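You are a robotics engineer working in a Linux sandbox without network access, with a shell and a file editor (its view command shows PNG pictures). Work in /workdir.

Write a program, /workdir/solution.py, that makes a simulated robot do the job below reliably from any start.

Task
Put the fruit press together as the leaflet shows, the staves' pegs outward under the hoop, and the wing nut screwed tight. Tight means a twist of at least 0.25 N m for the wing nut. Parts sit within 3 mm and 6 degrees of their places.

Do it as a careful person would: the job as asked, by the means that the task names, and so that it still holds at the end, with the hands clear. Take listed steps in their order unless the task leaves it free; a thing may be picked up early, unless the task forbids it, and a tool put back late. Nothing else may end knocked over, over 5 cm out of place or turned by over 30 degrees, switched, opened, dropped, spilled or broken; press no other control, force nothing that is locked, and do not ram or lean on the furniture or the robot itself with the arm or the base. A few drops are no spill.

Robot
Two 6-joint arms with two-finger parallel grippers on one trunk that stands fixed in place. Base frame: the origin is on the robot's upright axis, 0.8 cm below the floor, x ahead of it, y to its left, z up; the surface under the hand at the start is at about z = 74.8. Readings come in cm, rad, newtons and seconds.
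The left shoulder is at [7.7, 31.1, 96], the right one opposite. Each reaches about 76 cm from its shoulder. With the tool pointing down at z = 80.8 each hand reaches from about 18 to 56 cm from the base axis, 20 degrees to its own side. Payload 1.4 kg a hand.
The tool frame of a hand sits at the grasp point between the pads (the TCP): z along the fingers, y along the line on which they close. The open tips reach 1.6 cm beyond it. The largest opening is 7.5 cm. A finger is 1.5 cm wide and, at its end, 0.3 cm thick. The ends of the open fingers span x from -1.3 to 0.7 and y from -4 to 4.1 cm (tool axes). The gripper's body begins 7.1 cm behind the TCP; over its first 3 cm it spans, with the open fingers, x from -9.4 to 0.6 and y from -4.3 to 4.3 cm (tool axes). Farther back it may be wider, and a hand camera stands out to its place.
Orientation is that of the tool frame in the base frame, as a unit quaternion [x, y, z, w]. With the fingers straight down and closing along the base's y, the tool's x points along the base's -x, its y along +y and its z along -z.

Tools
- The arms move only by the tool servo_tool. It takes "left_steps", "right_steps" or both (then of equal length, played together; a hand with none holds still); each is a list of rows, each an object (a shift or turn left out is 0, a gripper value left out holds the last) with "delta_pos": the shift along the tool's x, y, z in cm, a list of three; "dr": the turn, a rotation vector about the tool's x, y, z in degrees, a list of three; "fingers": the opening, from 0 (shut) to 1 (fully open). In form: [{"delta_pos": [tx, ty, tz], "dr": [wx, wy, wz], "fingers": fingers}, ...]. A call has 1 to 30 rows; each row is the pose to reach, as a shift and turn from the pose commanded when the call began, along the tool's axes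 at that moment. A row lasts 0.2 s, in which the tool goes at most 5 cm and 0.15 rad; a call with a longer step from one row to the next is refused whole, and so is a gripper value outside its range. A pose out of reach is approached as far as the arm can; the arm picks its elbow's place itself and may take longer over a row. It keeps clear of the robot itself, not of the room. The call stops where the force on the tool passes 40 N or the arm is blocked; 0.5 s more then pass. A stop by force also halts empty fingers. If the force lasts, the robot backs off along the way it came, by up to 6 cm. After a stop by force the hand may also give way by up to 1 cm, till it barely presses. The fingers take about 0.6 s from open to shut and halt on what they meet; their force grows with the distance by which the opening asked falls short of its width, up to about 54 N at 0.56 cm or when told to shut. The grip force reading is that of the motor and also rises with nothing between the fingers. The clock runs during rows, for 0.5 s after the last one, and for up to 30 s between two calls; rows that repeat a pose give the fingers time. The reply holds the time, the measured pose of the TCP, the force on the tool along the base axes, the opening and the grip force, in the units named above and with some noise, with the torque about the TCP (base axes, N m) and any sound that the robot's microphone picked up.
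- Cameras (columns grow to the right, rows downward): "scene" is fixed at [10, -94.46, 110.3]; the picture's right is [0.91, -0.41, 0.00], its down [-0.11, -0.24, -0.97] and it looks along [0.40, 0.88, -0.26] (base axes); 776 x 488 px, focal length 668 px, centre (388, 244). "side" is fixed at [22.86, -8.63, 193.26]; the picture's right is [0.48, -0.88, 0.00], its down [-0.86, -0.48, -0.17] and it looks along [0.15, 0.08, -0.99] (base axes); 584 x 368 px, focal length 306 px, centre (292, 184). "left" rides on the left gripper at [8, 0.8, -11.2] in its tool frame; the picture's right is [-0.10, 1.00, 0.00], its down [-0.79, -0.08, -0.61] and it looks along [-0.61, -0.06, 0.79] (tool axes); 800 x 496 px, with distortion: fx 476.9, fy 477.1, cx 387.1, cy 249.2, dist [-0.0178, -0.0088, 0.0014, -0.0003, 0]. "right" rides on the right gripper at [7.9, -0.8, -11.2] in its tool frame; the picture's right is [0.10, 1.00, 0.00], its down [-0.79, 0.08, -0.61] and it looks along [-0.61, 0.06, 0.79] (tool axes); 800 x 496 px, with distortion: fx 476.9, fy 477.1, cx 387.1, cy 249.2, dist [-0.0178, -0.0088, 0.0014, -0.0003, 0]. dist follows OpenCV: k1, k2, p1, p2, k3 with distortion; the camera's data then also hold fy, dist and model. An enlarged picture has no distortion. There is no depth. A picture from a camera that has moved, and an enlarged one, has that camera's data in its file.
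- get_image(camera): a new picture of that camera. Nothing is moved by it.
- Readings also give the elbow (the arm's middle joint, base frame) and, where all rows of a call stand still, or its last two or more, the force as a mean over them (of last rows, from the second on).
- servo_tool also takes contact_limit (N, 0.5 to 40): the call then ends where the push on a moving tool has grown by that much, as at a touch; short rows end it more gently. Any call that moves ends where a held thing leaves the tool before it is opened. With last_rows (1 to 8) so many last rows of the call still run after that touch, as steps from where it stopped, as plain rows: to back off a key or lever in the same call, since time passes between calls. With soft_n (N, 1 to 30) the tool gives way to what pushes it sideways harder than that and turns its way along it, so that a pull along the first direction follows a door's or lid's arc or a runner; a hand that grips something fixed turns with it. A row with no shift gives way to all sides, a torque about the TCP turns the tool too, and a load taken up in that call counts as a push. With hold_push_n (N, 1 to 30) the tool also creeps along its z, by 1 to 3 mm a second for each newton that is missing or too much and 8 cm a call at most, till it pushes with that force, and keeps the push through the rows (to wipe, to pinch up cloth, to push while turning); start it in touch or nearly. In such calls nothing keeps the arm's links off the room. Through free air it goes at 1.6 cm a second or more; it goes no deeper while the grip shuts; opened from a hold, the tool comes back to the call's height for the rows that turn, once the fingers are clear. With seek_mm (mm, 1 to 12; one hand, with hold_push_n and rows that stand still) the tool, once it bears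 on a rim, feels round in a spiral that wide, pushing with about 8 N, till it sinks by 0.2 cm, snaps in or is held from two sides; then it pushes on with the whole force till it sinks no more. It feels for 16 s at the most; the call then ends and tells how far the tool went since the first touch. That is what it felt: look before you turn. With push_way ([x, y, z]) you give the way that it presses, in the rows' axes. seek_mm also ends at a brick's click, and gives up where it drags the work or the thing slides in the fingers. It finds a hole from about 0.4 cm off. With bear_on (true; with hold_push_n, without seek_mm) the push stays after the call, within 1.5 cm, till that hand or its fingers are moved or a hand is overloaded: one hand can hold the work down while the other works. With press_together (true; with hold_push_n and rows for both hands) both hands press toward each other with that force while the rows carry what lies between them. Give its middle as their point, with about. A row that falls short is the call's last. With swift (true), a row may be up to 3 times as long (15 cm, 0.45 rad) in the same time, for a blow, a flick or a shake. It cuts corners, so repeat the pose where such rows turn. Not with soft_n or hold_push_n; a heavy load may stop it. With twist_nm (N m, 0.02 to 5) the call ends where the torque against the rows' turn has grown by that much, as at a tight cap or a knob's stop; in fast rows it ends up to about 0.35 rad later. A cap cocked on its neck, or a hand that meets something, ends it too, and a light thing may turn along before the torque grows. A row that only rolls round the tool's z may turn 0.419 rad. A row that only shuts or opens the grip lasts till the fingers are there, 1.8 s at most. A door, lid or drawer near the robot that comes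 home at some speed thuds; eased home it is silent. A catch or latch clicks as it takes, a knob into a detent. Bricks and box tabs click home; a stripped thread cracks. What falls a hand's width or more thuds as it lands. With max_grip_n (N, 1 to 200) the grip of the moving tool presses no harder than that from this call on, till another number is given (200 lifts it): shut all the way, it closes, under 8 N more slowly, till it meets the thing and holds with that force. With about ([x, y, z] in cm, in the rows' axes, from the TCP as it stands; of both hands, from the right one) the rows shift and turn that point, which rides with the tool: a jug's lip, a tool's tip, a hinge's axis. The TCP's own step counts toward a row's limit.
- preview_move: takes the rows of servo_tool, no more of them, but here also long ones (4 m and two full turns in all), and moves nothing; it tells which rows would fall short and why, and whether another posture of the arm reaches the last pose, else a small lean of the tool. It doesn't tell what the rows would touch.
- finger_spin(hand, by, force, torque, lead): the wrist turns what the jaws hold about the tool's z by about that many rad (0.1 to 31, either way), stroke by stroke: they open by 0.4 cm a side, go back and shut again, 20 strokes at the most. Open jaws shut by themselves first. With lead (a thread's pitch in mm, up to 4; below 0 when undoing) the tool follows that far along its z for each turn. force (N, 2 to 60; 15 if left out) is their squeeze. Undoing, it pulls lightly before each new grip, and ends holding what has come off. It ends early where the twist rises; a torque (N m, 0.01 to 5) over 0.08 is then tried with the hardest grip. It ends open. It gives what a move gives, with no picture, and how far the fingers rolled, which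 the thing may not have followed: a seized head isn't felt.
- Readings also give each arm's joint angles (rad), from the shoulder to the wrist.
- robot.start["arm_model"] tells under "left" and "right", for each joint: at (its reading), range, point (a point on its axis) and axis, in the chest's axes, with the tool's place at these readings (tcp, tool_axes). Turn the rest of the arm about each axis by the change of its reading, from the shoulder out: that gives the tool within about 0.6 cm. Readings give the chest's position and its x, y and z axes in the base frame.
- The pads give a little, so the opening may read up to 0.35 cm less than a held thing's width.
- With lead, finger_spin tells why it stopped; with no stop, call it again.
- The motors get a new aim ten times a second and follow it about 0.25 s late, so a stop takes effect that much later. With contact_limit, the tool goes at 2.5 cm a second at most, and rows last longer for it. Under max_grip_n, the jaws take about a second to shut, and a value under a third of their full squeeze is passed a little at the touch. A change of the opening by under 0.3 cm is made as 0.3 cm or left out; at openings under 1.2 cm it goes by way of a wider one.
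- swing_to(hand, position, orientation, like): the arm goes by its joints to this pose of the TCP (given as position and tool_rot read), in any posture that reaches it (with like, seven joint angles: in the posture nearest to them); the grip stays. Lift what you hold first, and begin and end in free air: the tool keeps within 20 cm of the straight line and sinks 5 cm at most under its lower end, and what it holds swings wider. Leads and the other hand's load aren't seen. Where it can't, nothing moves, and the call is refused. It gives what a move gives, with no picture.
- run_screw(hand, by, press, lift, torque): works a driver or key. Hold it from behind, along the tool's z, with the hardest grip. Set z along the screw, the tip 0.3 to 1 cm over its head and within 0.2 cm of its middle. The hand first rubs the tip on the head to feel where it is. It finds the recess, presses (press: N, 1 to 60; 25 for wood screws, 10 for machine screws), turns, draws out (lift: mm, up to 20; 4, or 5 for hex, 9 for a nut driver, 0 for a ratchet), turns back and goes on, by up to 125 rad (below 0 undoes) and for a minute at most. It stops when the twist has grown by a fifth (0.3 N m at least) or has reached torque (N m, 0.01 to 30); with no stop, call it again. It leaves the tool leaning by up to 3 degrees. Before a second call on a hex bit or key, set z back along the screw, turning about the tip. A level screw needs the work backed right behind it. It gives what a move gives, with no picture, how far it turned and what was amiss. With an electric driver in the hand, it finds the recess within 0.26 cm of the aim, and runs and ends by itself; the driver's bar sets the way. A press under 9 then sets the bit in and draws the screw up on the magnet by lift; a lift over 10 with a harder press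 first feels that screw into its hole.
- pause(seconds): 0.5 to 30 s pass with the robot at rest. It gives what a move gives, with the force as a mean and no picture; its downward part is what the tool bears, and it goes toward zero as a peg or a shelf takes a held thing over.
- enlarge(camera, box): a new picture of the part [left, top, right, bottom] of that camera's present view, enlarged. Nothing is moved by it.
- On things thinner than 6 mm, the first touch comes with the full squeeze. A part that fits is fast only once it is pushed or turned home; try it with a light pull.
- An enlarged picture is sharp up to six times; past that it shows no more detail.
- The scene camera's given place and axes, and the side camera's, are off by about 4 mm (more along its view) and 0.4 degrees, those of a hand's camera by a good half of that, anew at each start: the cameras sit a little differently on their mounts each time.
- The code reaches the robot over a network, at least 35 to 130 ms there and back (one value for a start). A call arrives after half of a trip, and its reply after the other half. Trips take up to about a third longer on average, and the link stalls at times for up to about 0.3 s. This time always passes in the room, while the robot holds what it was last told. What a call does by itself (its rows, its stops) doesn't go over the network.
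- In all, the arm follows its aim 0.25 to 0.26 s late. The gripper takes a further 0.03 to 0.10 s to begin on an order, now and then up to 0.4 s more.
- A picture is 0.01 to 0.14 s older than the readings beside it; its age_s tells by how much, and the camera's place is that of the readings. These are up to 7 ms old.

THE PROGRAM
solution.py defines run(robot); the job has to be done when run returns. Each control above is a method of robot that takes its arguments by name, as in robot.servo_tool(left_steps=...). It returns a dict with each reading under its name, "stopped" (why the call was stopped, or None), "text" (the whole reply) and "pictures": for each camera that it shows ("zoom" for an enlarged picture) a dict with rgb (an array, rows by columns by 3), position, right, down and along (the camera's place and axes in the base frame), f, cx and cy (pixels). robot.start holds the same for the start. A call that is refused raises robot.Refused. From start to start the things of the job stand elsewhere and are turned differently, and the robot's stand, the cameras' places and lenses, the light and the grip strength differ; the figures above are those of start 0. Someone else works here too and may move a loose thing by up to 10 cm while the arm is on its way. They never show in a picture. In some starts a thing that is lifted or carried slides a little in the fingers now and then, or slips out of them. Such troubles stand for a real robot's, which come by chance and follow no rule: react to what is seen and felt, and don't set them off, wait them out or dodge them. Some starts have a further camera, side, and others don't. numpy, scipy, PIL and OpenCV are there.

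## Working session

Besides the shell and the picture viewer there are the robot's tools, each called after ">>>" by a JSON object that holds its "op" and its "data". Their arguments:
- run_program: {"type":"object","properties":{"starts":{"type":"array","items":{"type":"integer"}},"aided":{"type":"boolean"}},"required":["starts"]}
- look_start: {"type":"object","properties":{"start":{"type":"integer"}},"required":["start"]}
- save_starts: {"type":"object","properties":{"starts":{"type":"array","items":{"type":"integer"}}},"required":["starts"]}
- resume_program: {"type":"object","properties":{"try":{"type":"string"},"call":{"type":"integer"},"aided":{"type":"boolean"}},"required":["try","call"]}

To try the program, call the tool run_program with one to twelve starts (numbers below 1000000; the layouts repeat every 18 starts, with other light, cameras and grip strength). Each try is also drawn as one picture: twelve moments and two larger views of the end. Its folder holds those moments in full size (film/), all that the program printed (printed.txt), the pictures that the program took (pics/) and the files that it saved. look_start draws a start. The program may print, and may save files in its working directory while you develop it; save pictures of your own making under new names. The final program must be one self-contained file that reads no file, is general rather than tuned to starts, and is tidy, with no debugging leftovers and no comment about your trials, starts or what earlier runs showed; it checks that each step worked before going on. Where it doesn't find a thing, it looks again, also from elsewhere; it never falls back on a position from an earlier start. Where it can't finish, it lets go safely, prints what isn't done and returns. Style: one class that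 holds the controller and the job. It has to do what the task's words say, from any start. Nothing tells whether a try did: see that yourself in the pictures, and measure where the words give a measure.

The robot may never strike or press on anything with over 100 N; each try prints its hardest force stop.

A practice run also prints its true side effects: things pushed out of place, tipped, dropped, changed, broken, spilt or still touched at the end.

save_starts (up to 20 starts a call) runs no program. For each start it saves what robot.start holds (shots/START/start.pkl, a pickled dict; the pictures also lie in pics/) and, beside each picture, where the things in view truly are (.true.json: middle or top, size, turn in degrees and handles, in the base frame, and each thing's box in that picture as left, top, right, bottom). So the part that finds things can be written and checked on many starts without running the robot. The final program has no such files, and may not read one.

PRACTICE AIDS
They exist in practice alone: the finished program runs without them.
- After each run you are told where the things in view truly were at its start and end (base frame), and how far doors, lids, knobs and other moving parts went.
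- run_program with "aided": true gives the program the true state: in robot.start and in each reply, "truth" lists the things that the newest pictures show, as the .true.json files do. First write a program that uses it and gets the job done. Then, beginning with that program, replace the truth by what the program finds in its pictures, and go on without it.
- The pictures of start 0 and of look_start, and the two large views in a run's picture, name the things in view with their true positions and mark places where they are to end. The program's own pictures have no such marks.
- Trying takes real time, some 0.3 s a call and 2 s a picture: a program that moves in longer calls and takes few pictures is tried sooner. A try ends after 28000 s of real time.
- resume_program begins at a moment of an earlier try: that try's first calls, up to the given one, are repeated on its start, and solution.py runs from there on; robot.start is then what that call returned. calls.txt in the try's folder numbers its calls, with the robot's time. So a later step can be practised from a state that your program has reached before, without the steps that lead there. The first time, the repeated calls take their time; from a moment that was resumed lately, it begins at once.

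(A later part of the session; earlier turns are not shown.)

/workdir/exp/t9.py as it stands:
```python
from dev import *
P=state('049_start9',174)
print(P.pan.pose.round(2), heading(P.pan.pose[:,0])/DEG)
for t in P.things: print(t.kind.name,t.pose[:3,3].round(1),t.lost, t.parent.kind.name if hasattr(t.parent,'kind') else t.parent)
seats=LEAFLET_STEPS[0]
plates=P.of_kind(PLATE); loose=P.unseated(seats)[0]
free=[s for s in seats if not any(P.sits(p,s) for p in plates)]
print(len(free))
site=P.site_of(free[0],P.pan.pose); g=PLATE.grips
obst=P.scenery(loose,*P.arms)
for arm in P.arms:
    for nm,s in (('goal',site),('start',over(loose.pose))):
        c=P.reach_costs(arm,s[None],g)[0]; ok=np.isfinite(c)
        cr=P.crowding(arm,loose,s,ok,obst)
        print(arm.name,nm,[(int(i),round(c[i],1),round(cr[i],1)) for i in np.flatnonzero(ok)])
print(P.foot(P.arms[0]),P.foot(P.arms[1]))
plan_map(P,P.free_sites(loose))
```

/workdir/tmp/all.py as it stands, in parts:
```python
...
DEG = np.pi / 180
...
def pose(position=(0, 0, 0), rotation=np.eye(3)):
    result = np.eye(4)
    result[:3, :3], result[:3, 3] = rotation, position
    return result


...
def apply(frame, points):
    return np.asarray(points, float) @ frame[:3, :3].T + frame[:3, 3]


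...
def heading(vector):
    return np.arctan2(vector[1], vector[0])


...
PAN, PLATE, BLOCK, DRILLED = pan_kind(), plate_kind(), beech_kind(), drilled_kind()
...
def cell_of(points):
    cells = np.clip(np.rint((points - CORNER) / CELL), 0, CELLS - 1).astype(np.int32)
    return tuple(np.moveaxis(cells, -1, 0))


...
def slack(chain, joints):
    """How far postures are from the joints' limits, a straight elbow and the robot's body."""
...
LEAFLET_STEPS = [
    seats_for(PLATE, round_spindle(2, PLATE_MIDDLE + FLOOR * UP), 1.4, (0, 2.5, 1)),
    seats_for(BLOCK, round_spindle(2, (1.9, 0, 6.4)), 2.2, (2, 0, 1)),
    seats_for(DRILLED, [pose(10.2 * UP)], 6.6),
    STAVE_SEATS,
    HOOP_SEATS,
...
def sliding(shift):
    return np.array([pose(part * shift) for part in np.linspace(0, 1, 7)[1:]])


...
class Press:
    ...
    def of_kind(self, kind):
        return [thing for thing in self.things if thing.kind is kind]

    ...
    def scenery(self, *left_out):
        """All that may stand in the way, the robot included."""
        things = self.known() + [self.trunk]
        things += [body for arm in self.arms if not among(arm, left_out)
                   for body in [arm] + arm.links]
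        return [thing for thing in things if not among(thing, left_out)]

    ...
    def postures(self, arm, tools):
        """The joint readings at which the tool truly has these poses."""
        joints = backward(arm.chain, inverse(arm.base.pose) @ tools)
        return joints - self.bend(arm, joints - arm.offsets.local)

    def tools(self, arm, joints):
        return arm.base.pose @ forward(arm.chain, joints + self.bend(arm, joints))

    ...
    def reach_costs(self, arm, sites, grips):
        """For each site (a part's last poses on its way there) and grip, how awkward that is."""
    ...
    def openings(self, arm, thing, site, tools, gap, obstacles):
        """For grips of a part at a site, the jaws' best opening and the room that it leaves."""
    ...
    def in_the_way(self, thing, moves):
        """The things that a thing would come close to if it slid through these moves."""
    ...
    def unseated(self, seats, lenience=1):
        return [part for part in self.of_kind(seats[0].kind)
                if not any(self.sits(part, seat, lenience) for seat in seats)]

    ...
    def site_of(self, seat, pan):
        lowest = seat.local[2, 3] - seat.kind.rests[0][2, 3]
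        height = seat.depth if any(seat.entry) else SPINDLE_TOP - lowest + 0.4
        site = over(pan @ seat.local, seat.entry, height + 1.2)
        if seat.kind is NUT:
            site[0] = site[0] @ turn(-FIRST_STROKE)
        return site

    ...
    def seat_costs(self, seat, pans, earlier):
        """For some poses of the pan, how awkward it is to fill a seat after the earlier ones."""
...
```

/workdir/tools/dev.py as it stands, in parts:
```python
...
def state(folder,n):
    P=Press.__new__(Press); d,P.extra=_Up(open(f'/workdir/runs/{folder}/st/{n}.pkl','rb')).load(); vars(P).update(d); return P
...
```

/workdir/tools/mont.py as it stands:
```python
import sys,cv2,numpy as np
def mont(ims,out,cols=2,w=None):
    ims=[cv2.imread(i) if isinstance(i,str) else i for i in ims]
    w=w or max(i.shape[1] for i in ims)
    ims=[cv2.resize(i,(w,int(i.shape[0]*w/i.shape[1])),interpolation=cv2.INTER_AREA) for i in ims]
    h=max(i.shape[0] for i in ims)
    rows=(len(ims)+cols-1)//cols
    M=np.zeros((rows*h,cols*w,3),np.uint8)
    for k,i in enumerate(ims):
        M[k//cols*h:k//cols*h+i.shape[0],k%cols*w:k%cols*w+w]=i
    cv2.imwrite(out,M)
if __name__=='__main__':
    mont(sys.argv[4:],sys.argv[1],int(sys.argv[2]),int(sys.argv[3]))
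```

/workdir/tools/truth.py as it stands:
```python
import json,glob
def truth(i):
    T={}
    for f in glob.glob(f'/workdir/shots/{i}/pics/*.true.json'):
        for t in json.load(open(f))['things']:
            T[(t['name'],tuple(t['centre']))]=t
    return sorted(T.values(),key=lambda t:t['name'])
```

View /workdir/tmp/a.jpg

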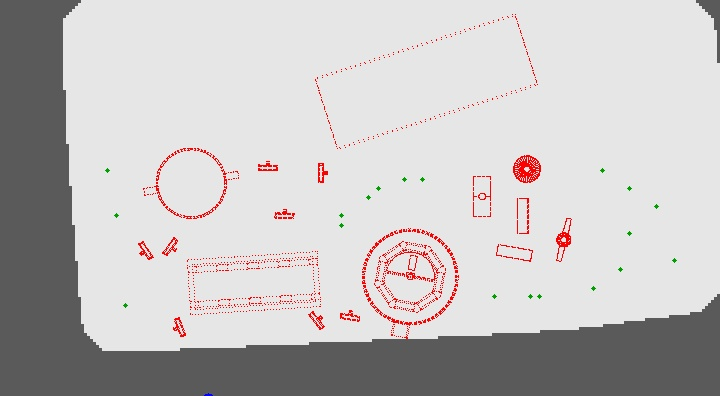

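```bash
cd /workdir; cat src/g_motion.py
```

```text
    # ------------------------------------------------------------ moving

    def postures(self, arm, tools):
        """The joint readings at which the tool truly has these poses."""
        joints = backward(arm.chain, inverse(arm.base.pose) @ tools)
        return joints - self.bend(arm, joints - arm.offsets.local)

    def tools(self, arm, joints):
        return arm.base.pose @ forward(arm.chain, joints + self.bend(arm, joints))

    def bodies(self, arm, joints):
        """An arm's hand and links as they stand in a posture."""
        moves = arm.base.pose @ link_moves(arm.chain, joints + self.bend(arm, joints))
        links = [altered(link, pose=moves[link.link] @ link.local) for link in arm.links]
        return [altered(arm, pose=moves[5] @ arm.chain.tool), *links]

    def clearance(self, arm, joints, gap, obstacles, carried=None):
        """For each posture, the room around the arm and what it carries (points in tool axes)."""
        middles, radii = arm_balls(arm.chain, joints + self.bend(arm, joints), gap, carried)
        middles = apply(arm.base.pose, middles)
        distances = np.minimum(middles - self.space[0], self.space[1] - middles).min(-1)
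        low, high = middles.min((0, 1)), middles.max((0, 1))
        for thing in obstacles:
            origin, reach = thing.pose[:3, 3], thing.kind.size + 4
            if length(np.clip(origin, low, high) - origin) < reach + 4:
                near = length(middles - origin) < reach + radii
                if near.any():
                    distances[near] = np.minimum(distances[near], distance_to(
                        thing.kind.blocks, apply(inverse(thing.pose), middles[near])))
        return (distances - radii).min(1)

    def room(self, arm, joints):
        """The clearance of an arm as it now is, with its load, at these postures."""
        carried = apply(arm.load.local, arm.load.kind.outline) if arm.load else None
        return self.clearance(arm, joints, arm.gap, self.scenery(arm, arm.load), carried)

    def play(self, arm, commands, gap=None, **options):
        """Sends joint commands as rows. Tells whether the arm did them all."""
        for first in range(0, len(commands), 20):
            chunk = commands[first:first + 20]
            steps = inverse(forward(arm.chain, arm.command)) @ forward(arm.chain, chunk)
            rows = [{"delta_pos": step[:3, 3].tolist(), "dr": (rotvec(step[:3, :3]) / DEG).tolist()}
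                    for step in steps]
            if gap is not None:
                rows[0]["fingers"] = float(np.clip(gap / FULL_GAP, 0, 1))
            self.read(self.robot.servo_tool(**{arm.name + "_steps": rows}, **options))
            arm.command = chunk[-1]
            self.trace(arm, chunk)  # DEV
            if self.reply["stopped"] or "out of reach" in self.reply["text"]:
                self.note("STOPPED", self.reply["stopped"], [l for l in self.reply["text"].splitlines() if "reach" in l], arm.joints.round(2), level=0)  # DEV
                for each in self.arms:
                    each.command, each.in_step = each.joints, False
                return False
        return True

    def sag(self, arm, joints):
        """What the command has to add so that the arm bears its load and exerts its force."""
        torques = np.zeros_like(joints) + 0.01 * arm.force @ jacobian(arm.chain, arm.joints)[:3]
        if arm.load:
            weight = 5, arm.load.kind.mass, apply(arm.chain.tool, arm.load.local[:3, 3])
            torques -= weight_torques(arm.chain, joints, [weight])
        return torques / STIFFNESS

    def follow(self, arm, path, pace=1.0, rest=2, free=True, **options):
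        """Goes through postures, with each joint's command ahead by its friction.

        The friction is learnt from where moves through free air end.
        """
        path = np.vstack([arm.joints, path])
        fine = along(path, np.linspace(0, len(path) - 1, 24 * len(path)))
        sag = self.sag(arm, fine)
        leads = [np.clip(arm.command - arm.joints - sag[0], *arm.friction)]
        for step in np.diff(fine, axis=0):
            leads.append(np.clip(leads[-1] + 15 * step, *arm.friction))
        commands = np.vstack([arm.command, fine + sag + leads])
        commands = np.clip(commands, *(arm.chain.limits + (0.005, -0.005)).T)
        done = self.play(arm, paced(arm.chain, commands, pace, rest), **options)
        if done and free and rest:
            short = np.clip(fine[-1] - arm.joints, -0.01, 0.01)
            arm.friction += 0.2 * (leads[-1] == arm.friction) * short
            arm.in_step &= np.abs(fine[-1] - arm.joints).max() < 0.04
        self.note("   follow", arm.name, ((arm.joints - fine[-1]) * 1000).round(0), (leads[-1] * 1000).round(0), (arm.pose - self.tools(arm, fine[-1]))[:3, 3].round(2), level=3)  # DEV
        return done

    def line(self, arm, *tools):
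        """The postures along straight lines from where the tool is through these poses."""
        return self.postures(arm, straight([arm.pose, *tools]))

    def get_in_step(self, arm):
        """After a stop the commanded pose isn't known; a swing in free air sets it anew."""
        if not arm.in_step:
            joints = arm.joints + self.sag(arm, arm.joints)
            self.note('swing', arm.name)  # DEV
            target = self.chest @ forward(arm.chain, joints)
            try:
                self.read(self.robot.swing_to(
                    hand=arm.name, position=target[:3, 3].tolist(),
                    orientation=Rotation.from_matrix(target[:3, :3]).as_quat().tolist(),
                    like=self.reply[arm.name + "_joint angles"]))
            except self.robot.Refused as error:
                self.note("swing refused", error)  # DEV
                return
            arm.command, arm.in_step = joints, not self.reply["stopped"]

    def route(self, arm, goal):
        """A short path to a posture that keeps well clear of everything, or None."""
        ends = np.array([arm.joints, goal])
        low, high = (arm.chain.limits + (0.05, -0.05)).T
        low = np.maximum(low, (-9, -9, 0.6, -9, 0, -9))
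        rooms, places = self.room(arm, ends), forward(arm.chain, ends)
        lifts = [backward(arm.chain, np.array([raised(place, h) for h in (0, 4, 8, 13, 20)]))
                 for place in places]
        vias = np.array(list(itertools.product(*lifts)))
        stations = np.concatenate([np.linspace(k, k + 1, n, endpoint=False)
                                   for k, n in enumerate((7, 16, 7))])
        for noise in (None, 0, 0.25, 0.2, 0.12, 0.3, 0.12, 0.06):
            if noise:
                vias = noise * self.chance.normal(size=(30, 2, 6)) * self.chance.random((30, 2, 1))
                vias += best[1:3]
                vias[0] = best[1:3]
            paths = np.array([[ends[0], *np.clip(pair, low, high), goal]
                              for pair in (vias[:1] if noise is None else vias)])
            joints = np.array([along(path, stations) for path in paths])
            room = self.room(arm, joints.reshape(-1, 6)).reshape(len(paths), -1)
            tools = forward(arm.chain, joints)
            distance, angle = apart(tools[:, :, None], places)
            wanted = np.minimum((0.8 * rooms + 0.15 * (distance + 10 * angle)).min(2), 3)
            lack = np.maximum(wanted - room, -12 * slack(arm.chain, joints)).max(1, initial=0)
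            choice = np.argmin(row_counts(tools).sum(1) + 15 * lack + 30 * lack ** 2)
            best = paths[choice]
            if lack[choice] < (0.01 if noise is None else 0.3):
                break
        self.note("   route", noise, lack[choice].round(2), room[choice].min().round(2), rooms.round(1), level=3)  # DEV
        needed = min(rooms[0], max(rooms[1], -0.5), 1.1) - 0.3
        return best[1:] if room[choice].min() > needed else None

    def travel(self, arm, goal, **options):
        self.get_in_step(arm)
        path = self.route(arm, goal)
        return path is not None and self.follow(arm, path, **options)

    def approach(self, arm, goal, **options):
        """Travels to a posture, after the other arm has got out of the way."""
        self.park(self.other(arm), self.bodies(arm, goal))
        return self.travel(arm, goal, **options)

    def set_gap(self, arm, gap, rows=3, **options):
        return self.play(arm, np.tile(arm.command, (rows, 1)), gap, **options)

    def relax(self, arm):
        """Takes the strain off an arm, so that it doesn't spring when it lets go."""
        self.play(arm, paced(arm.chain, np.array([arm.command, arm.joints]), 0.5, 0))

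    def foot(self, arm):
        """The point at the table's level about which an arm swings."""
        return apply(arm.base.pose, arm.chain.points[0]) * (1, 1, 0)

    def nearer_arm(self, frame):
        return min(self.arms, key=lambda arm: length(frame[:3, 3] - self.foot(arm)))

    def other(self, arm):
        return self.arms[arm is self.arms[0]]

    def viewpoints(self, arm, point, distances, slants=(0.2, 0.45, 0.7, 0.95)):
        """Postures in which the hand's camera sees a point past the fingers, and their costs."""
        tools = np.array([pose(point) @ turn(azimuth) @ turn(np.pi - slant, X) @ pose(-UP * far)
                          for azimuth in circle(16) for slant in slants for far in distances])
        tools = (tools[:, None] @ np.array([turn(roll) for roll in circle(16)])
                 @ turn(-0.27, X) @ inverse(arm.camera.local)).reshape(-1, 4, 4)
        joints = self.postures(arm, tools)
        good = (slack(arm.chain, joints) > 0.08) & (tools[:, 2, 3] > 19) & (tools[:, 0, 3] > 24)
        good &= (joints[:, 1] > -0.9) & (joints[:, 2] < 2.5) & (tools[:, 1, 3] * -arm.side < 58)
        return joints[good], 3 * (1 + tools[good, 2, 2]) + 0.04 * length(tools[good, :3, 3] - point)

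    def go_to_best(self, arm, joints, costs, **options):
        """Travels to the cheapest of some postures that has room."""
        joints = joints[np.argsort(costs)[:120]]
        return len(joints) and any(self.travel(arm, goal, **options)
                                   for goal in joints[self.room(arm, joints) > 3][:3])

    def park(self, arm, keep_off=()):
        """Takes an arm aside and up, with its camera on the pan unless it must go farther out."""
        home = pose((30, -44 * arm.side, 34)) @ turn(2.4, Y)
        joints, _ = self.viewpoints(arm, apply(self.pan.pose, 8 * UP), (45, 53, 61, 69),
                                    (0.5, 0.75, 0.95, 1.1))
        costs = np.r_[apart(self.tools(arm, joints), home)[0] + 4 * np.abs(joints[:, 5]), 45]
        joints = np.vstack([joints, self.postures(arm, home)])
        joints, costs = np.vstack([joints, joints - 0.5 * np.eye(6)[0]]), np.r_[costs, costs + 30]
        costs += 15 * np.maximum(6.5 - self.clearance(arm, joints, arm.gap, keep_off), 0)
        if length(joints[costs < costs.min() + 5] - arm.joints).min() > 0.1:
            self.go_to_best(arm, joints, costs, rest=0)

    def look(self, arm, point, earlier=(), distance=33):
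        """A view of a point by a hand's camera, from another posture than the earlier ones."""
        joints, costs = self.viewpoints(arm, point, (distance, distance + 6, distance + 12))
        costs += 0.6 * length(joints - arm.joints)
        for posture in earlier:
            costs += 3 * np.exp(-length(joints - posture) ** 2)
        self.go_to_best(arm, joints, costs, gap=None if arm.load else FULL_GAP)
        return self.picture(arm.name)
```

```bash
cd /workdir; cat >> exp/t9.py <<'E'
print()
arm=P.arms[1]
for o in obst:
    r=P.openings(arm,loose,site,g.tools[[36,37,71,108]],1.4,[o])[1]
    print(getattr(o.kind,'name','?'),o.pose[:3,3].round(1),r.round(2))
E
./py exp/t9.py | tail -22
```

```text
right start [(36, np.float64(0.0), np.float64(0.3)), (37, np.float64(0.1), np.float64(0.4)), (38, np.float64(0.2), np.float64(0.5)), (39, np.float64(1.3), np.float64(inf)), (69, np.float64(1.2), np.float64(1.5)), (70, np.float64(0.3), np.float64(1.0)), (71, np.float64(0.1), np.float64(0.6)), (108, np.float64(0.3), np.float64(0.3)), (109, np.float64(0.4), np.float64(0.4)), (110, np.float64(0.6), np.float64(0.5)), (111, np.float64(1.3), np.float64(inf)), (142, np.float64(0.8), np.float64(1.0)), (143, np.float64(0.4), np.float64(0.6)), (144, np.float64(1.2), np.float64(0.2)), (145, np.float64(1.3), np.float64(0.3)), (146, np.float64(1.4), np.float64(0.4)), (147, np.float64(1.7), np.float64(0.4)), (148, np.float64(2.1), np.float64(inf)), (174, np.float64(3.4), np.float64(inf)), (175, np.float64(2.8), np.float64(inf)), (176, np.float64(2.2), np.float64(1.3)), (177, np.float64(1.8), np.float64(1.1)), (178, np.float64(1.4), np.float64(0.8)), (179, np.float64(1.3), np.float64(0.5)), (180, np.float64(1.5), np.float64(0.2)), (181, np.float64(1.5), np.float64(0.3)), (182, np.float64(1.7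), np.float64(0.4)), (183, np.float64(1.9), np.float64(0.4)), (184, np.float64(2.3), np.float64(0.4)), (185, np.float64(2.8), np.float64(1.5)), (215, np.float64(3.9), np.float64(0.5)), (252, np.float64(6.0), np.float64(0.0)), (253, np.float64(6.1), np.float64(0.0)), (254, np.float64(6.3), np.float64(0.0)), (255, np.float64(7.2), np.float64(2.4)), (286, np.float64(6.4), np.float64(0.0)), (287, np.float64(6.1), np.float64(0.0))]
[ 6.361 30.384  0.   ] [  5.173 -29.996   0.   ]

pan [ 35.8 -10.   -0. ] [-1.84 -1.28 -1.34 -1.9 ]
rack [34.6 21.2  0. ] [0.65 0.58 0.51 0.65]
leaflet [ 67.7 -15.6   0.2] [0.65 0.58 0.51 0.65]
drilled block [ 51.9 -24.4   1.8] [0.65 0.58 0.51 0.65]
hoop [54.5 33.8  0.8] [0.65 0.58 0.51 0.65]
disc [ 57.4 -33.4   0.6] [0.65 0.58 0.51 0.65]
wing nut [ 43.2 -40.8   1.5] [0.65 0.58 0.51 0.65]
half plate [ 38.2 -10.4   3.9] [0.65 0.58 0.51 0.65]
beech block [ 40.6 -30.9   2. ] [0.65 0.58 0.51 0.65]
beech block [ 48.  -32.5   2. ] [0.65 0.58 0.51 0.65]
stave [56.6  7.8  5. ] [0.65 0.58 0.51 0.65]
stave [48.  15.1  5. ] [0.65 0.58 0.51 0.65]
stave [27.7  2.   5. ] [0.65 0.58 0.51 0.65]
stave [27.   8.7  5. ] [0.65 0.58 0.51 0.65]
stave [57.7 18.4  5.1] [0.65 0.58 0.51 0.65]
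stave [41.8 37.9  5. ] [0.65 0.58 0.51 0.65]
stave [25.8 36.   5. ] [0.65 0.58 0.51 0.65]
stave [41.1 42.8  5.1] [0.65 0.58 0.51 0.65]
trunk [-0.   0.  21.7] [0.65 0.58 0.51 0.65]
```

```bash
cd /workdir; for d in runs/*_start{9,45,99,225}; do echo $d; grep -a "pan \[\|plan half" $d/log.txt | cut -c1-200 | head -6; done
cat > exp/t9b.py <<'E'
from dev import *
for n in (85,122):
    P=state('049_start9',n)
    print(P.pan.pose[:3,3], heading(P.pan.pose[:,0])/DEG, P.arms[0].chain.limits)
    steps = np.arange(-16, 17, 2)
    xs=steps[steps<9]
    shifts = np.array([(x, y, 0) for x in xs for y in steps], float)
    pans = np.array([pose(shift + 0.5 * X) @ P.pan.pose for shift in shifts])
    earlier=[]; tot=0
    for seats in LEAFLET_STEPS[:-1]:
        C=[P.seat_costs(s,pans,earlier) for s in seats]; earlier=earlier+seats
        if seats[0].kind is PLATE:
            for c in C: print(c.reshape(len(xs),-1).round(0).astype(int))
        else: tot=tot+sum(C)
    print(tot.reshape(len(xs),-1).round(0).astype(int))
    print((P.table[cell_of(P.pan.pose[:3, 3] + shifts)[:2]]).reshape(len(xs),-1).round(0).astype(int))
    print(np.array([sum(4 if t.kind.mass else 99 for t in P.in_the_way(P.pan,sliding(s))) for s in shifts]).reshape(len(xs),-1))
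E
./py exp/t9b.py
```

```text
runs/005_start9
runs/009_start9
runs/049_start9
[131|85|119] pan [49. -7.] shift [-14.  -2.   0.] 46.0 [206.]
[195|102|124]   watch pan [[0.71, 0.26]]
[233|122|130] pan [ 36. -10.] shift [0. 0. 0.] 32.0 [32.]
[233|122|130] plan half plate 5.0 [('r', [44.0, -51.0], 1, 1.4), ('r', [38.0, -10.0], 0, 1.4)]
[254|133|140] plan half plate 6.8 [('r', [34.0, -48.0], 9, 1.4), ('r', [38.0, -10.0], 10, 1.4)]
runs/022_start45
[0|0|0]   guess pan [ 48.  -10.3  -0.3] -82 [ 0. -0.  1.] 0.67 0.16
[0|0|0]   guess better pan [48.4 -9.5 -0.5] -82 [0. 0. 1.] 0.68 0.17
[0|0|0]   turn pan [0.17 0.15 0.15 0.14 0.16 0.13 0.14 0.13 0.15 0.14 0.15 0.14 0.15 0.13 0.15 0.13]
[0|0|0]   guess pan [ 47.6 -11.4   0. ] 142 [-0.  0.  1.] 0.64 0.15
[0|0|0]   guess pan [ 46.8 -13.    0.5] 103 [-0.  0.  1.] 0.61 0.13
[0|0|0]   guess pan [48.5 -9.3 -0.6] 27 [-0. -0.  1.] 0.6 0.13
runs/032_start99
[123|65|102] pan [49. -7.] shift [-12.   0.   0.] 43.0 [205.]
[182|82|107]   watch pan [[0.77, 0.28]]
[217|101|113] pan [38. -8.] shift [0. 0. 0.] 29.0 [29.]
[217|101|113] plan half plate 5.0 [('r', [43.0, -51.0], 0, 1.4), ('r', [40.0, -8.0], 0, 1.4)]
[257|126|122] plan half plate 11.5 [('r', [32.0, -28.0], 0, 1.4), ('r', [32.0, -23.0], 0, 1.4), ('r', [32.0, -23.0], 30, 1.4), ('r', [35.0, -8.0], 30, 1.4)]
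[278|140|126] plan half plate 8.6 [('r', [31.0, -23.0], 30, 1.4), ('r', [35.0, -8.0], 30, 1.4)]
runs/043_start225
[138|87|125] pan [49. -7.] shift [-12.   0.   0.] 44.0 [205.]
[205|105|130]   watch pan [[0.71, 0.26]]
[243|125|136] pan [38. -8.] shift [0. 0. 0.] 31.0 [31.]
[243|125|136] plan half plate 5.0 [('r', [44.0, -51.0], 0, 1.4), ('r', [40.0, -8.0], 0, 1.4)]
[294|158|148] plan half plate 11.8 [('r', [32.0, -28.0], 0, 1.4), ('r', [32.0, -23.0], 0, 1.4), ('r', [32.0, -23.0], 30, 1.4), ('r', [35.0, -8.0], 30, 1.4)]
[317|172|152] plan half plate 8.8 [('r', [31.0, -23.0], 30, 1.4), ('r', [35.0, -8.0], 30, 1.4)]
[49.419 -7.493  0.001] -81.73128125452803 [[-2.583  3.019]
 [-1.536  2.059]
 [ 0.035  3.054]
 [-1.536  1.536]
 [ 0.035  3.107]
 [-2.059  2.059]]
[[ 0  0  0  0  0  0  0  0  0  0  0  1  1  2  2  4  4]
 [ 0  0  0  0  0  0  0  0  0  0  0  1  2  2  4  4  4]
 [ 0  0  0  0  0  0  0  0  0  1  1  2  2  5  4  4  4]
 [ 0  0  0  0  0  0  0  0  1  2  2  2  6  5  5  4  4]
 [ 0  0  0  0  0  0  1  1  2  2  2 25  6  6  6  5  4]
 [ 0  0  0  1  1  1  1  2  2 25 25 25 25 25  6  6  6]
 [ 1  1  1  1  1  2  2 25 25 25 25 25 25 25 25  6  6]
 [ 1  1  2  2 25 25 25 25 25 25 25 25 25 25 25 25 25]
 [25 25 25 25 25 25 25 25 25 25 25 25 25 25 25 25 25]
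 [25 25 25 25 25 25 25 25 25 25 25 25 25 25 25 25 25]
 [25 25 25 25 25 25 25 25 25 25 25 25 25 25 25 25 25]
 [25 25 25 25 25 25 25 25 25 25 25 25 25 25 25 25 25]
 [25 25 25 25 25 25 25 25 25 25 25 25 25 25 25 25 25]]
[[25 25  3  3  3  3  3  3  3  3  3  3  3  3  3  4 25]
 [ 3  3  3  3  3  3  3  3  3  3  3  3  3  3  3  3  3]
 [ 2  2  2  2  2  2  2  2  2  2  2  2  2  2  2  3  3]
 [ 2  2  2  2  2  2  2  2  2  2  2  2  2  2  2  2  2]
 [ 2  2  2  2  2  2  2  2  2  2  2  2  2  2  2  2  2]
 [ 2  2  2  2  2  2  2  2  2  2  2  2  2  2  2  2  2]
 [ 2  2  2  2  2  2  2  2  2  2  2  2  2  2  2  2  2]
 [ 2  2  2  2  2  2  2  2  2  2  2  2  2  2  2  2  2]
 [ 2  2  2  2  2  2  2  2  2  2  2  2  2  2  2  2  2]
 [ 2  2  2  2  2  2  2  2  2  2  2  2  2  2  2  2  3]
 [ 2  2  2  2  2  2  2  2  2  2  2  2  2  2  2  3  4]
 [ 2  2  2  2  2  2  2  2  2  2  2  2  2  2  3  6  6]
 [ 2  2  2  2  2  2  2  2  2  2  2  2  2  3  6  6  6]]
[[ 42  36  35  35  31  28  26  25  23  22  21  17  17  20  19  20  22]
 [ 43  37  35  35  33  30  27  26  23  23  22  22  24  21  21  23  22]
 [ 45  42  36  36  35  31  30  27  25  24  24  25  25  28  28  23  23]
 [ 45  44  41  37  36  34  31  30  27  48  30  27  49  48  29  28  24]
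 [ 49  46  45  43  37  36  33  31  53  53  51  72  50  49  48  31  32]
 [ 49  50  47  47  42  38  60  57  57  78  77  73  71  51  51  52  52]
 [ 70  70  71  69  90  86 106 102  99  98  97  96  97  96  72  54  71]
 [ 75 120 120 121 117 114 108 107 104 101 100  99  97  98  76  92  92]
 [123 123 124 126 142 142 117 131 109 106 105 101 102 119  99  94  92]
 [165 165 183 183 166 166 184 140 135 114 148 147 143 125 122 121 117]
 [201 201 201 201 201 202 203 203 204 176 176 151 149 143 143 142 141]
 [201 201 202 203 203 204 205 206 224 225 201 178 174 176 163 144 142]
 [205 205 205 205 205 206 224 225 225 225 206 187 216 210 209 170 167]]
[[10 10 10 10 10 11 11 11 11 11 11 11 11 11 11 11 11]
 [12 12 12 12 12 12 13 13 13 13 13 13 13 13 13 13 13]
 [14 14 14 14 14 14 14 14 14 14 14 15 15 15 15 15 15]
 [16 16 16 16 16 16 17 17 17 17 17 17 17 17 17 17 17]
 [18 18 18 18 18 18 19 19 19 19 19 19 19 19 19 19 19]
 [20 20 20 20 20 20 20 20 20 20 20 20 21 21 21 21 21]
 [22 22 22 22 22 22 23 23 23 23 23 23 23 23 23 23 23]
 [24 24 24 24 24 24 24 25 25 25 25 25 25 25 25 25 25]
 [25 26 26 26 26 26 26 26 26 26 26 26 27 27 27 27 27]
 [28 28 28 28 28 28 29 29 29 29 29 29 29 29 29 29 29]
 [30 30 30 30 30 30 30 31 31 31 31 31 31 31 31 31 31]
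 [31 32 32 32 32 32 32 32 32 32 32 32 33 33 33 33 33]
 [34 34 34 34 34 34 35 35 35 35 35 35 35 35 35 35 35]]
[[ 16  16  12   8   8   8   4   8   8   8   8 107 111 111 107 107 107]
 [ 16  16  16  12   8   8   4   4   8   8   8 107 111 107 107 107 107]
 [ 16  16  16  16   8   8   4   4   4   8   8 107 107 107 107 107 111]
 [ 12  16  16  16  12   4   4   4   4   4   4 103 103 103 103 111 111]
 [ 12  12  16  16   8   4   4   4   4   4   4  99 103  99 107 107 107]
 [ 12  12  12  12   8   8   4   4   4   4   0   0  99  99 103 107 107]
 [ 12  12   8   8   4   8   0   0   0   0   0   0  99 107 107 107 107]
 [  8   8   8   4   4   4   0   0   0   0   0   0   4 107 107 107 107]
 [ 12   8   8   4   4   4   0   0   0   0   0   4   4   8 107 107 107]
 [ 12  12   4   4   4   4   0   0   0   0   0   4   4   8   8   8  12]
 [ 12   8   4   4   4   4   0   0   0   0   4 103 103 103 107 111 111]
 [  8   8   4   4   4   4   0   0  99  99 103 103 103 103 103 111 111]
 [  8   8   4   4   4 103  99  99  99  99 103 103 103 103 103 107 111]]
[ 35.824 -10.035   0.   ] -100.49894728480616 [[-2.583  3.019]
 [-1.536  2.059]
 [ 0.035  3.054]
 [-1.536  1.536]
 [ 0.035  3.107]
 [-2.059  2.059]]
[[ 0  0  0  0  0  0  0  1  1  1  1  1  1  1  1  1  1]
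 [ 0  0  0  0  0  0  0  0  1  1  1  1  1  1  1  1  1]
 [ 0  0  0  0  0  0  0  0  1  1  1  1  1  1  1  1  1]
 [ 0  0  0  0  0  0  0  0  0  1  1  1  1  1  1  1  1]
 [ 0  0  0  0  0  0  0  0  0  1  1  1  1  1  1  1  1]
 [ 0  0  0  0  0  0  0  0  0  0  1  1  1  1  1  1  1]
 [ 0  0  0  0  0  0  0  0  0  0  0  1  1  1  1  1  1]
 [ 0  0  0  0  0  0  0  0  0  0  0  1  1  1  1  1  2]
 [ 0  0  0  0  0  0  0  0  0  0  0  0  1  1  1  2  3]
 [ 0  0  0  0  0  0  0  0  0  0  0  0  1  2  2  5  4]
 [ 0  0  0  0  0  0  0  0  0  0  1  1  2  2  6  6  5]
 [ 0  0  0  0  0  0  0  0  1  1  2  2  2 25 25  6  6]
 [ 0  0  0  0  0  1  1  1  1  2  2 25 25 25 25 25  6]]
[[25  7  6  6  6  7 25 25 25 25 25 25 25 25 25 25 25]
 [25  7  6  6  7  8 25 25 25 25 25 25 25 25 25 25 25]
 [25  7  7  7  7 25 25 25 25 25 25 25 25 25 25 25  3]
 [25  7  7  7  4  3  3  3  3  3  2  2  2  2  2  2  2]
 [25  8  8  4  3  3  3  3  3  3  3  2  2  2  2  2  2]
 [25  9  4  3  3  3  3  3  3  3  3  3  2  2  2  2  2]
 [25  4  3  3  3  3  3  3  3  3  3  3  2  2  2  2  1]
 [ 3  3  3  3  3  3  3  3  3  4  4  3  3  2  2  2  2]
 [ 3  3  3  3  3  3  3  3  3  3  3  3  3  2  2  2  2]
 [ 2  2  2  2  2  2  2  2  2  2  2  2  2  3  2  2  2]
 [ 2  2  2  2  2  2  2  2  2  2  2  2  2  2  3  3  2]
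 [ 2  2  2  2  2  2  2  2  2  2  2  2  2  2  2  3  3]
 [ 2  2  2  2  2  2  2  2  2  2  2  2  2  2  2  2  2]]
[[61 60 57 33 31 30 26 27 45 46 67 89 68 91 91 72 72]
 [59 58 56 32 29 28 26 26 25 24 21 67 45 66 66 66 66]
 [42 39 37 32 30 28 26 25 24 24 20 20 19 19 19 19 18]
 [44 38 36 33 31 28 27 27 23 22 22 18 18 17 17 17 17]
 [44 40 37 33 31 30 27 26 24 22 22 21 18 17 16 16 16]
 [45 42 39 34 32 30 29 27 24 23 21 21 20 17 16 16 16]
 [48 43 40 38 32 31 29 29 25 23 22 21 20 17 17 17 16]
 [48 46 41 39 35 32 30 29 29 24 22 21 21 19 18 17 16]
 [48 48 44 40 37 34 31 29 29 27 23 21 21 22 19 18 17]
 [48 48 48 42 40 35 32 31 29 28 25 24 25 24 20 20 21]
 [48 48 48 48 42 38 35 31 30 30 26 46 45 25 25 24 23]
 [48 48 48 49 47 45 41 33 32 53 53 51 47 68 49 46 25]
 [49 49 49 50 50 47 44 83 56 55 55 75 75 92 91 68 46]]
[[-4 -4 -4 -4 -4 -4 -4 -4 -4 -4 -4 -3 -3 -3 -3 -3 -3]
 [-2 -2 -2 -2 -2 -2 -2 -2 -2 -2 -2 -2 -1 -1 -1 -1 -1]
 [ 1  1  1  1  1  1  1  1  1  1  1  1  2  2  2  2  2]
 [ 2  2  2  2  2  2  3  3  3  3  3  3  3  4  4  4  4]
 [ 4  4  4  4  4  4  5  5  5  5  5  5  5  5  5  5  5]
 [ 6  7  7  7  7  7  7  7  7  7  7  7  7  8  8  8  8]
 [ 8  8  8  8  8  8  9  9  9  9  9  9  9  9 10 10 10]
 [10 10 10 10 10 10 10 11 11 11 11 11 11 11 11 11 11]
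 [12 12 13 13 13 13 13 13 13 13 13 13 13 14 14 14 14]
 [14 14 14 14 14 14 15 15 15 15 15 15 15 15 16 16 16]
 [16 16 16 16 16 16 16 17 17 17 17 17 17 17 17 17 17]
 [18 18 19 19 19 19 19 19 19 19 19 19 19 19 20 20 20]
 [20 20 20 20 20 20 21 21 21 21 21 21 21 21 22 22 22]]
[[  4   4   4   4   4   0   0   4   4   4   4   4   8   8   8 107 107]
 [  4   4   4   4   4   4   0   0   4   4   4   4   8   8 107 107 107]
 [  4   4   4   4   4   4   0   0   4   4   4   4   8   8 107 107 107]
 [  4   4   4   4   4   4   4   0   4   4   4   4   8 107 107 107 107]
 [  4   4   4   4   4   4   4   0   4   4   4   4   8 107 107 107 107]
 [  8   8   4   4   4   4   4   0   4   4   4   4 107 107 107 107 107]
 [  8   8   8   8   4   4   4   0   4   4   4   4 107 107 107 107 107]
 [  8   8   8   8   4   4   4   0   0   4   4   4   4 107 107 107 107]
 [ 12   8   8   8   8   4   4   0   0   0   4   4   4 103 107 107 107]
 [ 16  16  12  12   8   4   4   0   0   0   0   4   4 103 107 107 107]
 [ 16  16  16  12  12   8   0   0   0   0   0   4   4 103 103 103 111]
 [ 16  16  16  12  12   4   4   0   0   0   0   0   4 103 103 107 111]
 [ 16  16  16  12   8   4   4   0   0   0   0   0   0 103 103 107 111]]grep: runs/005_start9/log.txt: No such file or directory
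grep: runs/009_start9/log.txt: No such file or directory
```

```bash
cd /workdir; cat > exp/t9.py <<'E'
from dev import *
for n in (122,174):
  P=state('049_start9',n)
  print(P.pan.pose[:3,3], heading(P.pan.pose[:,0])/DEG)
  seats=LEAFLET_STEPS[0]
  plates=P.of_kind(PLATE); loose=P.unseated(seats)[0]
  site=P.site_of(seats[1],P.pan.pose); g=PLATE.grips
  obst=P.scenery(loose,*P.arms)
  arm=P.arms[1]
  ids=[2,3,4,5,6,38,39,40,41,67,68,69,70,74,75,76,77,110,111,112,113]
  print(ids)
  print('slant',(np.arccos(-(site[-1]@g.tools[ids])[:,2,2])/DEG).round(), (site[-1]@g.tools[ids])[:,0,2].round(1))
  for dx in (0,.5,1,2):
    print(dx,P.reach_costs(arm,(pose(dx*X)@site)[None],g)[0][ids].round(1))
  for o in obst[:1]:
    r=P.openings(arm,loose,site,g.tools[ids],1.4,[o])[1]
    print(getattr(o.kind,'name','?'),o.pose[:3,3].round(1),r.round(2))
  print('all',P.openings(arm,loose,site,g.tools[ids],1.4,obst)[1].round(2))
  for i in (39,40): print(i,P.postures(arm,site@g.tools[i]).round(2),slack(arm.chain,P.postures(arm,site@g.tools[i])))
E
./py exp/t9.py
```

```text
[ 35.824 -10.035   0.   ] -100.49894728480616
[2, 3, 4, 5, 6, 38, 39, 40, 41, 67, 68, 69, 70, 74, 75, 76, 77, 110, 111, 112, 113]
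slant [20. 30. 40. 50. 60. 20. 30. 40. 50. 50. 40. 30. 20. 20. 30. 40. 50. 20. 30. 40. 50.] [ 0.3  0.5  0.6  0.8  0.9 -0.3 -0.5 -0.6 -0.8  0.8  0.6  0.5  0.3  0.3  0.5  0.6  0.8 -0.3 -0.5 -0.6 -0.8]
0 [inf inf inf 4.7 inf 0.4 2.5 inf inf inf inf 1.8 0.6 inf inf inf 4.9 0.7 2.3 inf inf]
0.5 [inf inf inf inf inf 0.4 inf inf inf inf inf 1.6 0.6 inf inf 4.8 5.  0.7 2.7 inf inf]
1 [inf inf inf inf inf 0.4 inf inf inf inf inf 1.4 0.6 inf inf inf inf 0.7 inf inf inf]
2 [inf inf inf inf inf 0.4 inf inf inf inf 3.2 0.9 0.6 inf inf inf inf 0.7 inf inf inf]
pan [ 35.8 -10.    0. ] [ 0.54  0.52  0.53 -0.01 -1.01 -1.27 -0.77 -0.97 -1.03  0.23  0.25  0.3  -0.73  0.54  0.52  0.53  0.46 -1.34 -1.37 -1.2  -1.3 ]
all [ 0.54 -0.33 -1.44 -2.21 -4.98 -1.27 -0.77 -0.97 -1.03 -3.16 -2.15 -1.13 -0.73  0.54 -0.54 -2.13 -2.34 -1.34 -1.37 -1.2  -1.3 ]
39 [[0.46 0.85 1.37 1.44 1.22 0.58]
 [0.42 0.95 1.22 1.49 1.24 0.55]
 [0.42 0.99 1.25 1.42 1.24 0.55]] [0.101 0.047 0.118]
40 [[0.43 1.01 1.19 1.62 1.15 0.5 ]
 [0.39 1.12 1.   1.7  1.17 0.47]
 [0.4  1.17 1.02 1.64 1.17 0.47]] [-0.088 -0.168 -0.105]
[ 35.823 -10.042  -0.005] -100.47817778343185
[2, 3, 4, 5, 6, 38, 39, 40, 41, 67, 68, 69, 70, 74, 75, 76, 77, 110, 111, 112, 113]
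slant [20. 30. 40. 50. 60. 20. 30. 40. 50. 50. 40. 30. 20. 20. 30. 40. 50. 20. 30. 40. 50.] [ 0.3  0.5  0.6  0.8  0.9 -0.3 -0.5 -0.6 -0.8  0.8  0.6  0.5  0.3  0.3  0.5  0.6  0.8 -0.3 -0.5 -0.6 -0.8]
0 [inf inf inf 4.7 inf 0.4 2.5 inf inf inf inf 1.8 0.6 inf inf inf 4.9 0.7 2.3 inf inf]
0.5 [inf inf inf inf inf 0.4 inf inf inf inf inf 1.6 0.6 inf inf 4.8 5.  0.7 2.7 inf inf]
1 [inf inf inf inf inf 0.4 inf inf inf inf inf 1.4 0.6 inf inf inf inf 0.7 inf inf inf]
2 [inf inf inf inf inf 0.4 inf inf inf inf 3.2 0.9 0.6 inf inf inf inf 0.7 inf inf inf]
pan [ 35.8 -10.   -0. ] [ 0.54  0.52  0.53 -0.01 -1.01 -1.27 -0.77 -0.97 -1.03  0.23  0.25  0.3  -0.73  0.54  0.52  0.53  0.46 -1.34 -1.37 -1.2  -1.3 ]
all [ 0.54 -0.33 -1.44 -2.21 -4.99 -1.27 -0.77 -0.97 -1.03 -3.17 -2.16 -1.13 -0.73  0.54 -0.55 -2.13 -2.34 -1.34 -1.37 -1.2  -1.3 ]
39 [[0.45 0.85 1.36 1.44 1.22 0.58]
 [0.42 0.95 1.22 1.49 1.24 0.55]
 [0.42 0.99 1.25 1.42 1.24 0.55]] [0.097 0.044 0.114]
40 [[0.43 1.01 1.18 1.63 1.15 0.5 ]
 [0.39 1.12 1.   1.71 1.17 0.47]
 [0.39 1.17 1.01 1.64 1.17 0.47]] [-0.091 -0.17  -0.108]
```

```bash
cd /workdir; cat >> exp/t9.py <<'E'
for o in obst:
    r=P.openings(arm,loose,site,g.tools[[69]],1.4,[o])[1]
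    if r<0.4: print(getattr(o.kind,'name','?'),o.pose[:3,3].round(1),r.round(2), o.kind.blocks)
print(P.postures(arm,site@g.tools[69]).round(2),slack(arm.chain,P.postures(arm,site@g.tools[69])))
print(apply(site[-1]@g.tools[69],np.array((8.8,0,-12.2))),apply(site[0]@g.tools[69],np.array((8.8,0,-12.2))), arm.base.pose.round(2), P.space)
E
./py exp/t9.py | tail -14; cat src/f_state.py
```

```text
stave [27.   8.7  5. ] [0.3] [array([0. , 0. , 0. , 1.9, 0.5, 5. , 0. , inf]), array([ 0.   , -0.675,  1.75 ,  0.33 ,  0.675,  0.35 ,  0.   ,    inf])]
stave [57.7 18.4  5.1] [0.3] [array([0. , 0. , 0. , 1.9, 0.5, 5. , 0. , inf]), array([ 0.   , -0.675,  1.75 ,  0.33 ,  0.675,  0.35 ,  0.   ,    inf])]
stave [41.8 37.9  5. ] [0.3] [array([0. , 0. , 0. , 1.9, 0.5, 5. , 0. , inf]), array([ 0.   , -0.675,  1.75 ,  0.33 ,  0.675,  0.35 ,  0.   ,    inf])]
stave [25.8 36.   5. ] [0.3] [array([0. , 0. , 0. , 1.9, 0.5, 5. , 0. , inf]), array([ 0.   , -0.675,  1.75 ,  0.33 ,  0.675,  0.35 ,  0.   ,    inf])]
stave [41.1 42.8  5.1] [0.3] [array([0. , 0. , 0. , 1.9, 0.5, 5. , 0. , inf]), array([ 0.   , -0.675,  1.75 ,  0.33 ,  0.675,  0.35 ,  0.   ,    inf])]
trunk [-0.   0.  21.7] [-1.13] [array([  3.5,   0. , -14. ,  14.5,  46. ,   4.5,   0. ,   inf])]
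[[0.81 0.18 2.2  0.52 1.97 0.94]
 [0.75 0.25 2.17 0.46 1.95 0.87]
 [0.75 0.31 2.22 0.35 1.95 0.87]] [0.359 0.287 0.077]
[18.695 -6.877 12.559] [16.235 -6.422 16.156] [[ 1.   -0.   -0.02 -0.94]
 [ 0.    1.   -0.01 -0.03]
 [ 0.02  0.01  1.   21.41]
 [ 0.    0.    0.    1.  ]] [[-49.979 -72.     -0.4  ]
 [ 94.021  57.6   199.   ]]
class Press:
    """The controller and the job."""

    # ------------------------------------------------------------ what is known

    def __init__(self, robot):
        self.robot, self.reply = robot, robot.start
        self.chance = np.random.default_rng(0)
        self.nodes, self.things, self.cameras = [], [], {}
        self.doubt = np.zeros((0, 0))
        self.chest = pose(robot.start["chest position"], np.array(robot.start["chest axes"]).T)
        self.arms = [self.make_arm("left", -1), self.make_arm("right", 1)]
        for name, picture in robot.start["pictures"].items():
            if name not in self.cameras:
                self.cameras[name] = self.add(raised(camera_pose(picture), -TABLE_HEIGHT), None,
                                              [0.6] * 3 + [0.008] * 3)
            camera = self.cameras[name]
            camera.table = camera.green = greenest(make_view(picture).image)
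        heights = [node.slot.start + 2 for node in self.nodes
                   if node.parent is None and node.local.ndim == 2]
        self.doubt[np.ix_(heights, heights)] += 0.8 ** 2
        self.trunk = SimpleNamespace(pose=self.arms[0].base.local, kind=make_kind(
            "trunk", BLACK, [box(*TRUNK, BLACK)], [block(*np.add(TRUNK, both(1)))], spacing=5))
        for kind in ON_THE_TABLE:
            self.things.append(self.add(np.eye(4), None, np.ones(6), kind=kind, lost=True, fit=None,
                                        unseen=0, fumbled=0, mended=0, peg=0, leeway=0.72))
        self.pan, self.table = self.things[0], np.zeros(CELLS[:2])
        self.middle = (CORNER + CELL * CELLS / 2) * (1, 1, 0)
        self.space = self.middle + FIRST_SPACE
        self.read(robot.start)

    def make_arm(self, name, side):
        """An arm, with the ways in which it may truly stand otherwise than it reads."""
        start = self.robot.start
        chain = make_chain(start["arm_model"][name])
        arm = SimpleNamespace(
            name=name, side=side, chain=chain, joints=chain.at, command=chain.at, in_step=True,
            gap=-1.0, load=None, links=[], force=np.zeros(3), friction=np.outer((-1, 1), FRICTION),
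            base=self.add(raised(self.chest, -TABLE_HEIGHT), None,
                          [0.8, 0.5, 0.5, 0.008, 0.015, 0.008]),
            offsets=self.add(np.zeros(6), None, [0.012] * 3 + [0.045] * 3),
            flex=self.add(np.array([0, 0.04, 0.1, 0.4, 0.5, 0]) * DEG, None,
                          np.array([0.001, 0.04, 0.08, 0.3, 0.4, 0.1]) * DEG),
            play=self.add(np.zeros(6), None, PLAY))
        for link, begin, end, radius in chain.rods:
            span = -0.8 * radius, length(end - begin) + 0.8 * radius
            kind = make_kind("link", BLACK, [lathe([(radius, z) for z in span], 8, BLACK)],
                             [column(radius, span)], spacing=3)
            arm.links.append(SimpleNamespace(kind=kind, link=link,
                                             local=facing(begin, end - begin, (0.3, 0.5, 0.8))))
        mount = inverse(self.reading(start, name)) @ camera_pose(start["pictures"][name])
        arm.camera = self.cameras[name] = self.add(mount, arm, [0.2] * 3 + [0.004] * 3)
        return arm

    def add(self, local, parent, spread, **more):
        """Adds six unknowns to the filter: a pose against a parent, or a plain vector."""
        first = len(self.doubt)
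        node = SimpleNamespace(local=local, parent=parent, slot=slice(first, first + 6), **more)
        self.nodes.append(node)
        self.doubt = np.pad(self.doubt, (0, 6))
        self.loosen(node, spread)
        return node

    def loosen(self, node, spread, about=None):
        """Allows that a node has moved by about so much; it turns about a point of its parent."""
        shifts = np.diag(spread) if about is None else lever(node.local[:3, 3] - about) * spread
        self.doubt[node.slot, node.slot] += shifts @ shifts.T

    def attach(self, thing, parent, frame, spread):
        """Starts afresh on a thing: it is at frame and moves with parent."""
        self.doubt[thing.slot], self.doubt[:, thing.slot] = 0, 0
        thing.parent, thing.unseen = parent, 0
        thing.local = frame if parent is None else inverse(parent.pose) @ frame
        self.loosen(thing, spread)
        self.locate(thing)

    def locate(self, node):
        """Works out a node's pose, and how that depends on the unknowns."""
        frame, node.slopes = np.eye(4), np.zeros((6, len(self.doubt)))
        if node.parent is not None:
            frame = node.parent.pose
            node.slopes = lever(frame[:3, :3] @ node.local[:3, 3]) @ node.parent.slopes
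        node.slopes[:, node.slot] = np.kron(np.eye(2), frame[:3, :3])
        node.pose = frame @ node.local

    def bend(self, arm, joints):
        """By how much the joints truly stand beyond their readings."""
        flex = arm.flex.local * weight_torques(arm.chain, joints)
        return arm.offsets.local + arm.play.local + flex

    def refresh(self):
        for arm in self.arms:
            self.locate(arm.base)
            base, joints = arm.base.pose, arm.joints + self.bend(arm, arm.joints)
            moves = base @ link_moves(arm.chain, joints)
            arm.pose = moves[5] @ arm.chain.tool
            for link in arm.links:
                link.pose = moves[link.link] @ link.local
            by_joint = np.kron(np.eye(2), base[:3, :3]) @ jacobian(arm.chain, joints)
            arm.slopes = lever(arm.pose[:3, 3] - base[:3, 3]) @ arm.base.slopes
            arm.slopes[:, arm.offsets.slot] = arm.slopes[:, arm.play.slot] = by_joint
            arm.slopes[:, arm.flex.slot] = by_joint * weight_torques(arm.chain, arm.joints)
        for node in [*self.cameras.values(), *self.things]:
            self.locate(node)

    @staticmethod
    def reading(reply, name):
        return pose(reply[name + "_position"],
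                    Rotation.from_quat(reply[name + "_tool_rot"]).as_matrix())

    def read(self, reply):
        """Takes over the readings of a reply."""
        self.reply = reply
        for arm in self.arms:
            joints = backward(arm.chain, inverse(self.chest) @ self.reading(reply, arm.name))
            kept, arm.joints = np.exp(-np.abs(joints - arm.joints).max() / 0.6), joints
            arm.play.local = arm.play.local * kept
            self.doubt[arm.play.slot] *= kept
            self.doubt[:, arm.play.slot] *= kept
            self.loosen(arm.play, PLAY * np.sqrt(1 - kept ** 2))
            if abs(reply[arm.name + "_width"] - arm.gap) > 0.015:
                arm.gap = reply[arm.name + "_width"]
                arm.kind = SimpleNamespace(shape=gripper_shape(arm.gap, arm.side), size=15,
                                           blocks=HAND_BLOCKS)
        self.refresh()

    def of_kind(self, kind):
        return [thing for thing in self.things if thing.kind is kind]

    def known(self):
        """The things whose places are known."""
        return [thing for thing in self.things
                if not thing.lost and not (thing.parent is self.pan and self.pan.lost)]

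    def scenery(self, *left_out):
        """All that may stand in the way, the robot included."""
        things = self.known() + [self.trunk]
        things += [body for arm in self.arms if not among(arm, left_out)
                   for body in [arm] + arm.links]
        return [thing for thing in things if not among(thing, left_out)]

    # ------------------------------------------------------------ seeing

    def in_front_of(self, camera, *left_out):
        return self.scenery(camera.parent, *left_out) + [camera.parent] * bool(camera.parent)

    def view_of(self, name, picture):
        view, camera = make_view(picture), self.cameras[name]
        tone = table_tone(view.image, camera.green)
        if tone is not None:
            camera.table = tone
        return self.posed(altered(view, camera=camera, table=camera.table, reply=self.reply))

    def posed(self, view):
        """Notes in a view where its camera and the robot's links are."""
        view.pose = view.camera.pose
        view.robot = [altered(body) for body in self.in_front_of(view.camera, *self.things)]
        return view

    def picture(self, name):
        return self.view_of(name, self.robot.get_image(camera=name)["pictures"][name])

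    def close_up(self, name, point, height):
        """An enlarged view, some cm high, about a point; None where the camera can't see that."""
        whole = self.robot.start["pictures"][name]
        size = np.array(whole["rgb"].shape[1::-1])
        lens = SimpleNamespace(pose=self.cameras[name].pose, f=whole["f"], size=size,
                               centre=np.array([whole["cx"], whole["cy"]]))
        pixel, depth = project(lens, point)
        if depth < 5 or not inside(lens, pixel):
            return None
        half = size * np.clip(height * lens.f / depth / size[1], 1 / 6, 0.9) / 2
        middle = np.clip(pixel, half, size - half)
        window = np.rint(np.r_[middle - half, middle + half]).astype(int).tolist()
        return self.view_of(name, self.robot.enlarge(camera=name, box=window)["pictures"]["zoom"])

    def draw(self, view, *left_out):
        view.pose = view.camera.pose
        return render(view, self.in_front_of(view.camera, *left_out), blank(view))

    def against(self, thing, camera):
        """The doubt about a thing's pose against a camera, and how it is tied to the unknowns."""
        slopes = thing.slopes - lever(thing.pose[:3, 3] - camera.pose[:3, 3]) @ camera.slopes
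        ties = self.doubt @ slopes.T
        return slopes @ ties + np.diag([1e-4] * 3 + [1e-7] * 3), ties

    def match(self, view, thing, edges):
        """Fits a thing's edges in a view, as far off as the filter allows."""
        view.pose = view.camera.pose
        doubt, ties = self.against(thing, view.camera)
        return altered(fit_edges(view, thing.pose, edges, doubt), doubt=doubt, ties=ties)

    def learn(self, fit):
        """The filter's update for a fit."""
        gain = fit.ties @ inverse(np.eye(6) + fit.information @ fit.doubt)
        change, settled = gain @ fit.pull, gain @ fit.information @ fit.ties.T
        self.doubt -= (settled + settled.T) / 2
        for node in self.nodes:
            step = change[node.slot]
            node.local = nudged(node.local, step) if node.local.ndim == 2 else node.local + step
        self.refresh()

    def observe(self, view, last=None):
        """Learns from all that shows in a view. Each thing gets its fit, or None if hidden."""
        for rough in (True, True, False):
            drawing, fits = self.draw(view), []
            shown = [(thing, visible_edges(view, drawing, thing)) for thing in self.known()]
            shown.sort(key=lambda pair: (pair[0] is last, -len(pair[1].points)))
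            before = self.doubt.copy()
            for thing, edges in shown:
                thing.fit = self.match(view, thing, edges) if len(edges.points) > 20 else None
                if thing.fit and thing.fit.support > FOUND:
                    self.learn(thing.fit)
                    fits.append(length(thing.fit.step[:3]) + 4 * length(thing.fit.step[3:]))
            if not rough or max(fits, default=0) < 0.5:
                break
            self.doubt += 0.15 * (before - self.doubt)
        for thing, _ in shown:
            if thing.fit and thing.fit.weight > 0.15:
                thing.unseen = thing.unseen + 1 if thing.fit.support < 0.3 else 0
        self.posed(view)
        self.note("   fits", [(t.kind.name[:3], round(float(t.fit.support), 2), round(float(t.fit.weight), 2)) for t, _ in shown if t.fit and t.parent is None and (t is self.pan or t.fit.support < 0.5)], level=3)  # DEV
        self.debug(view)  # DEV
```

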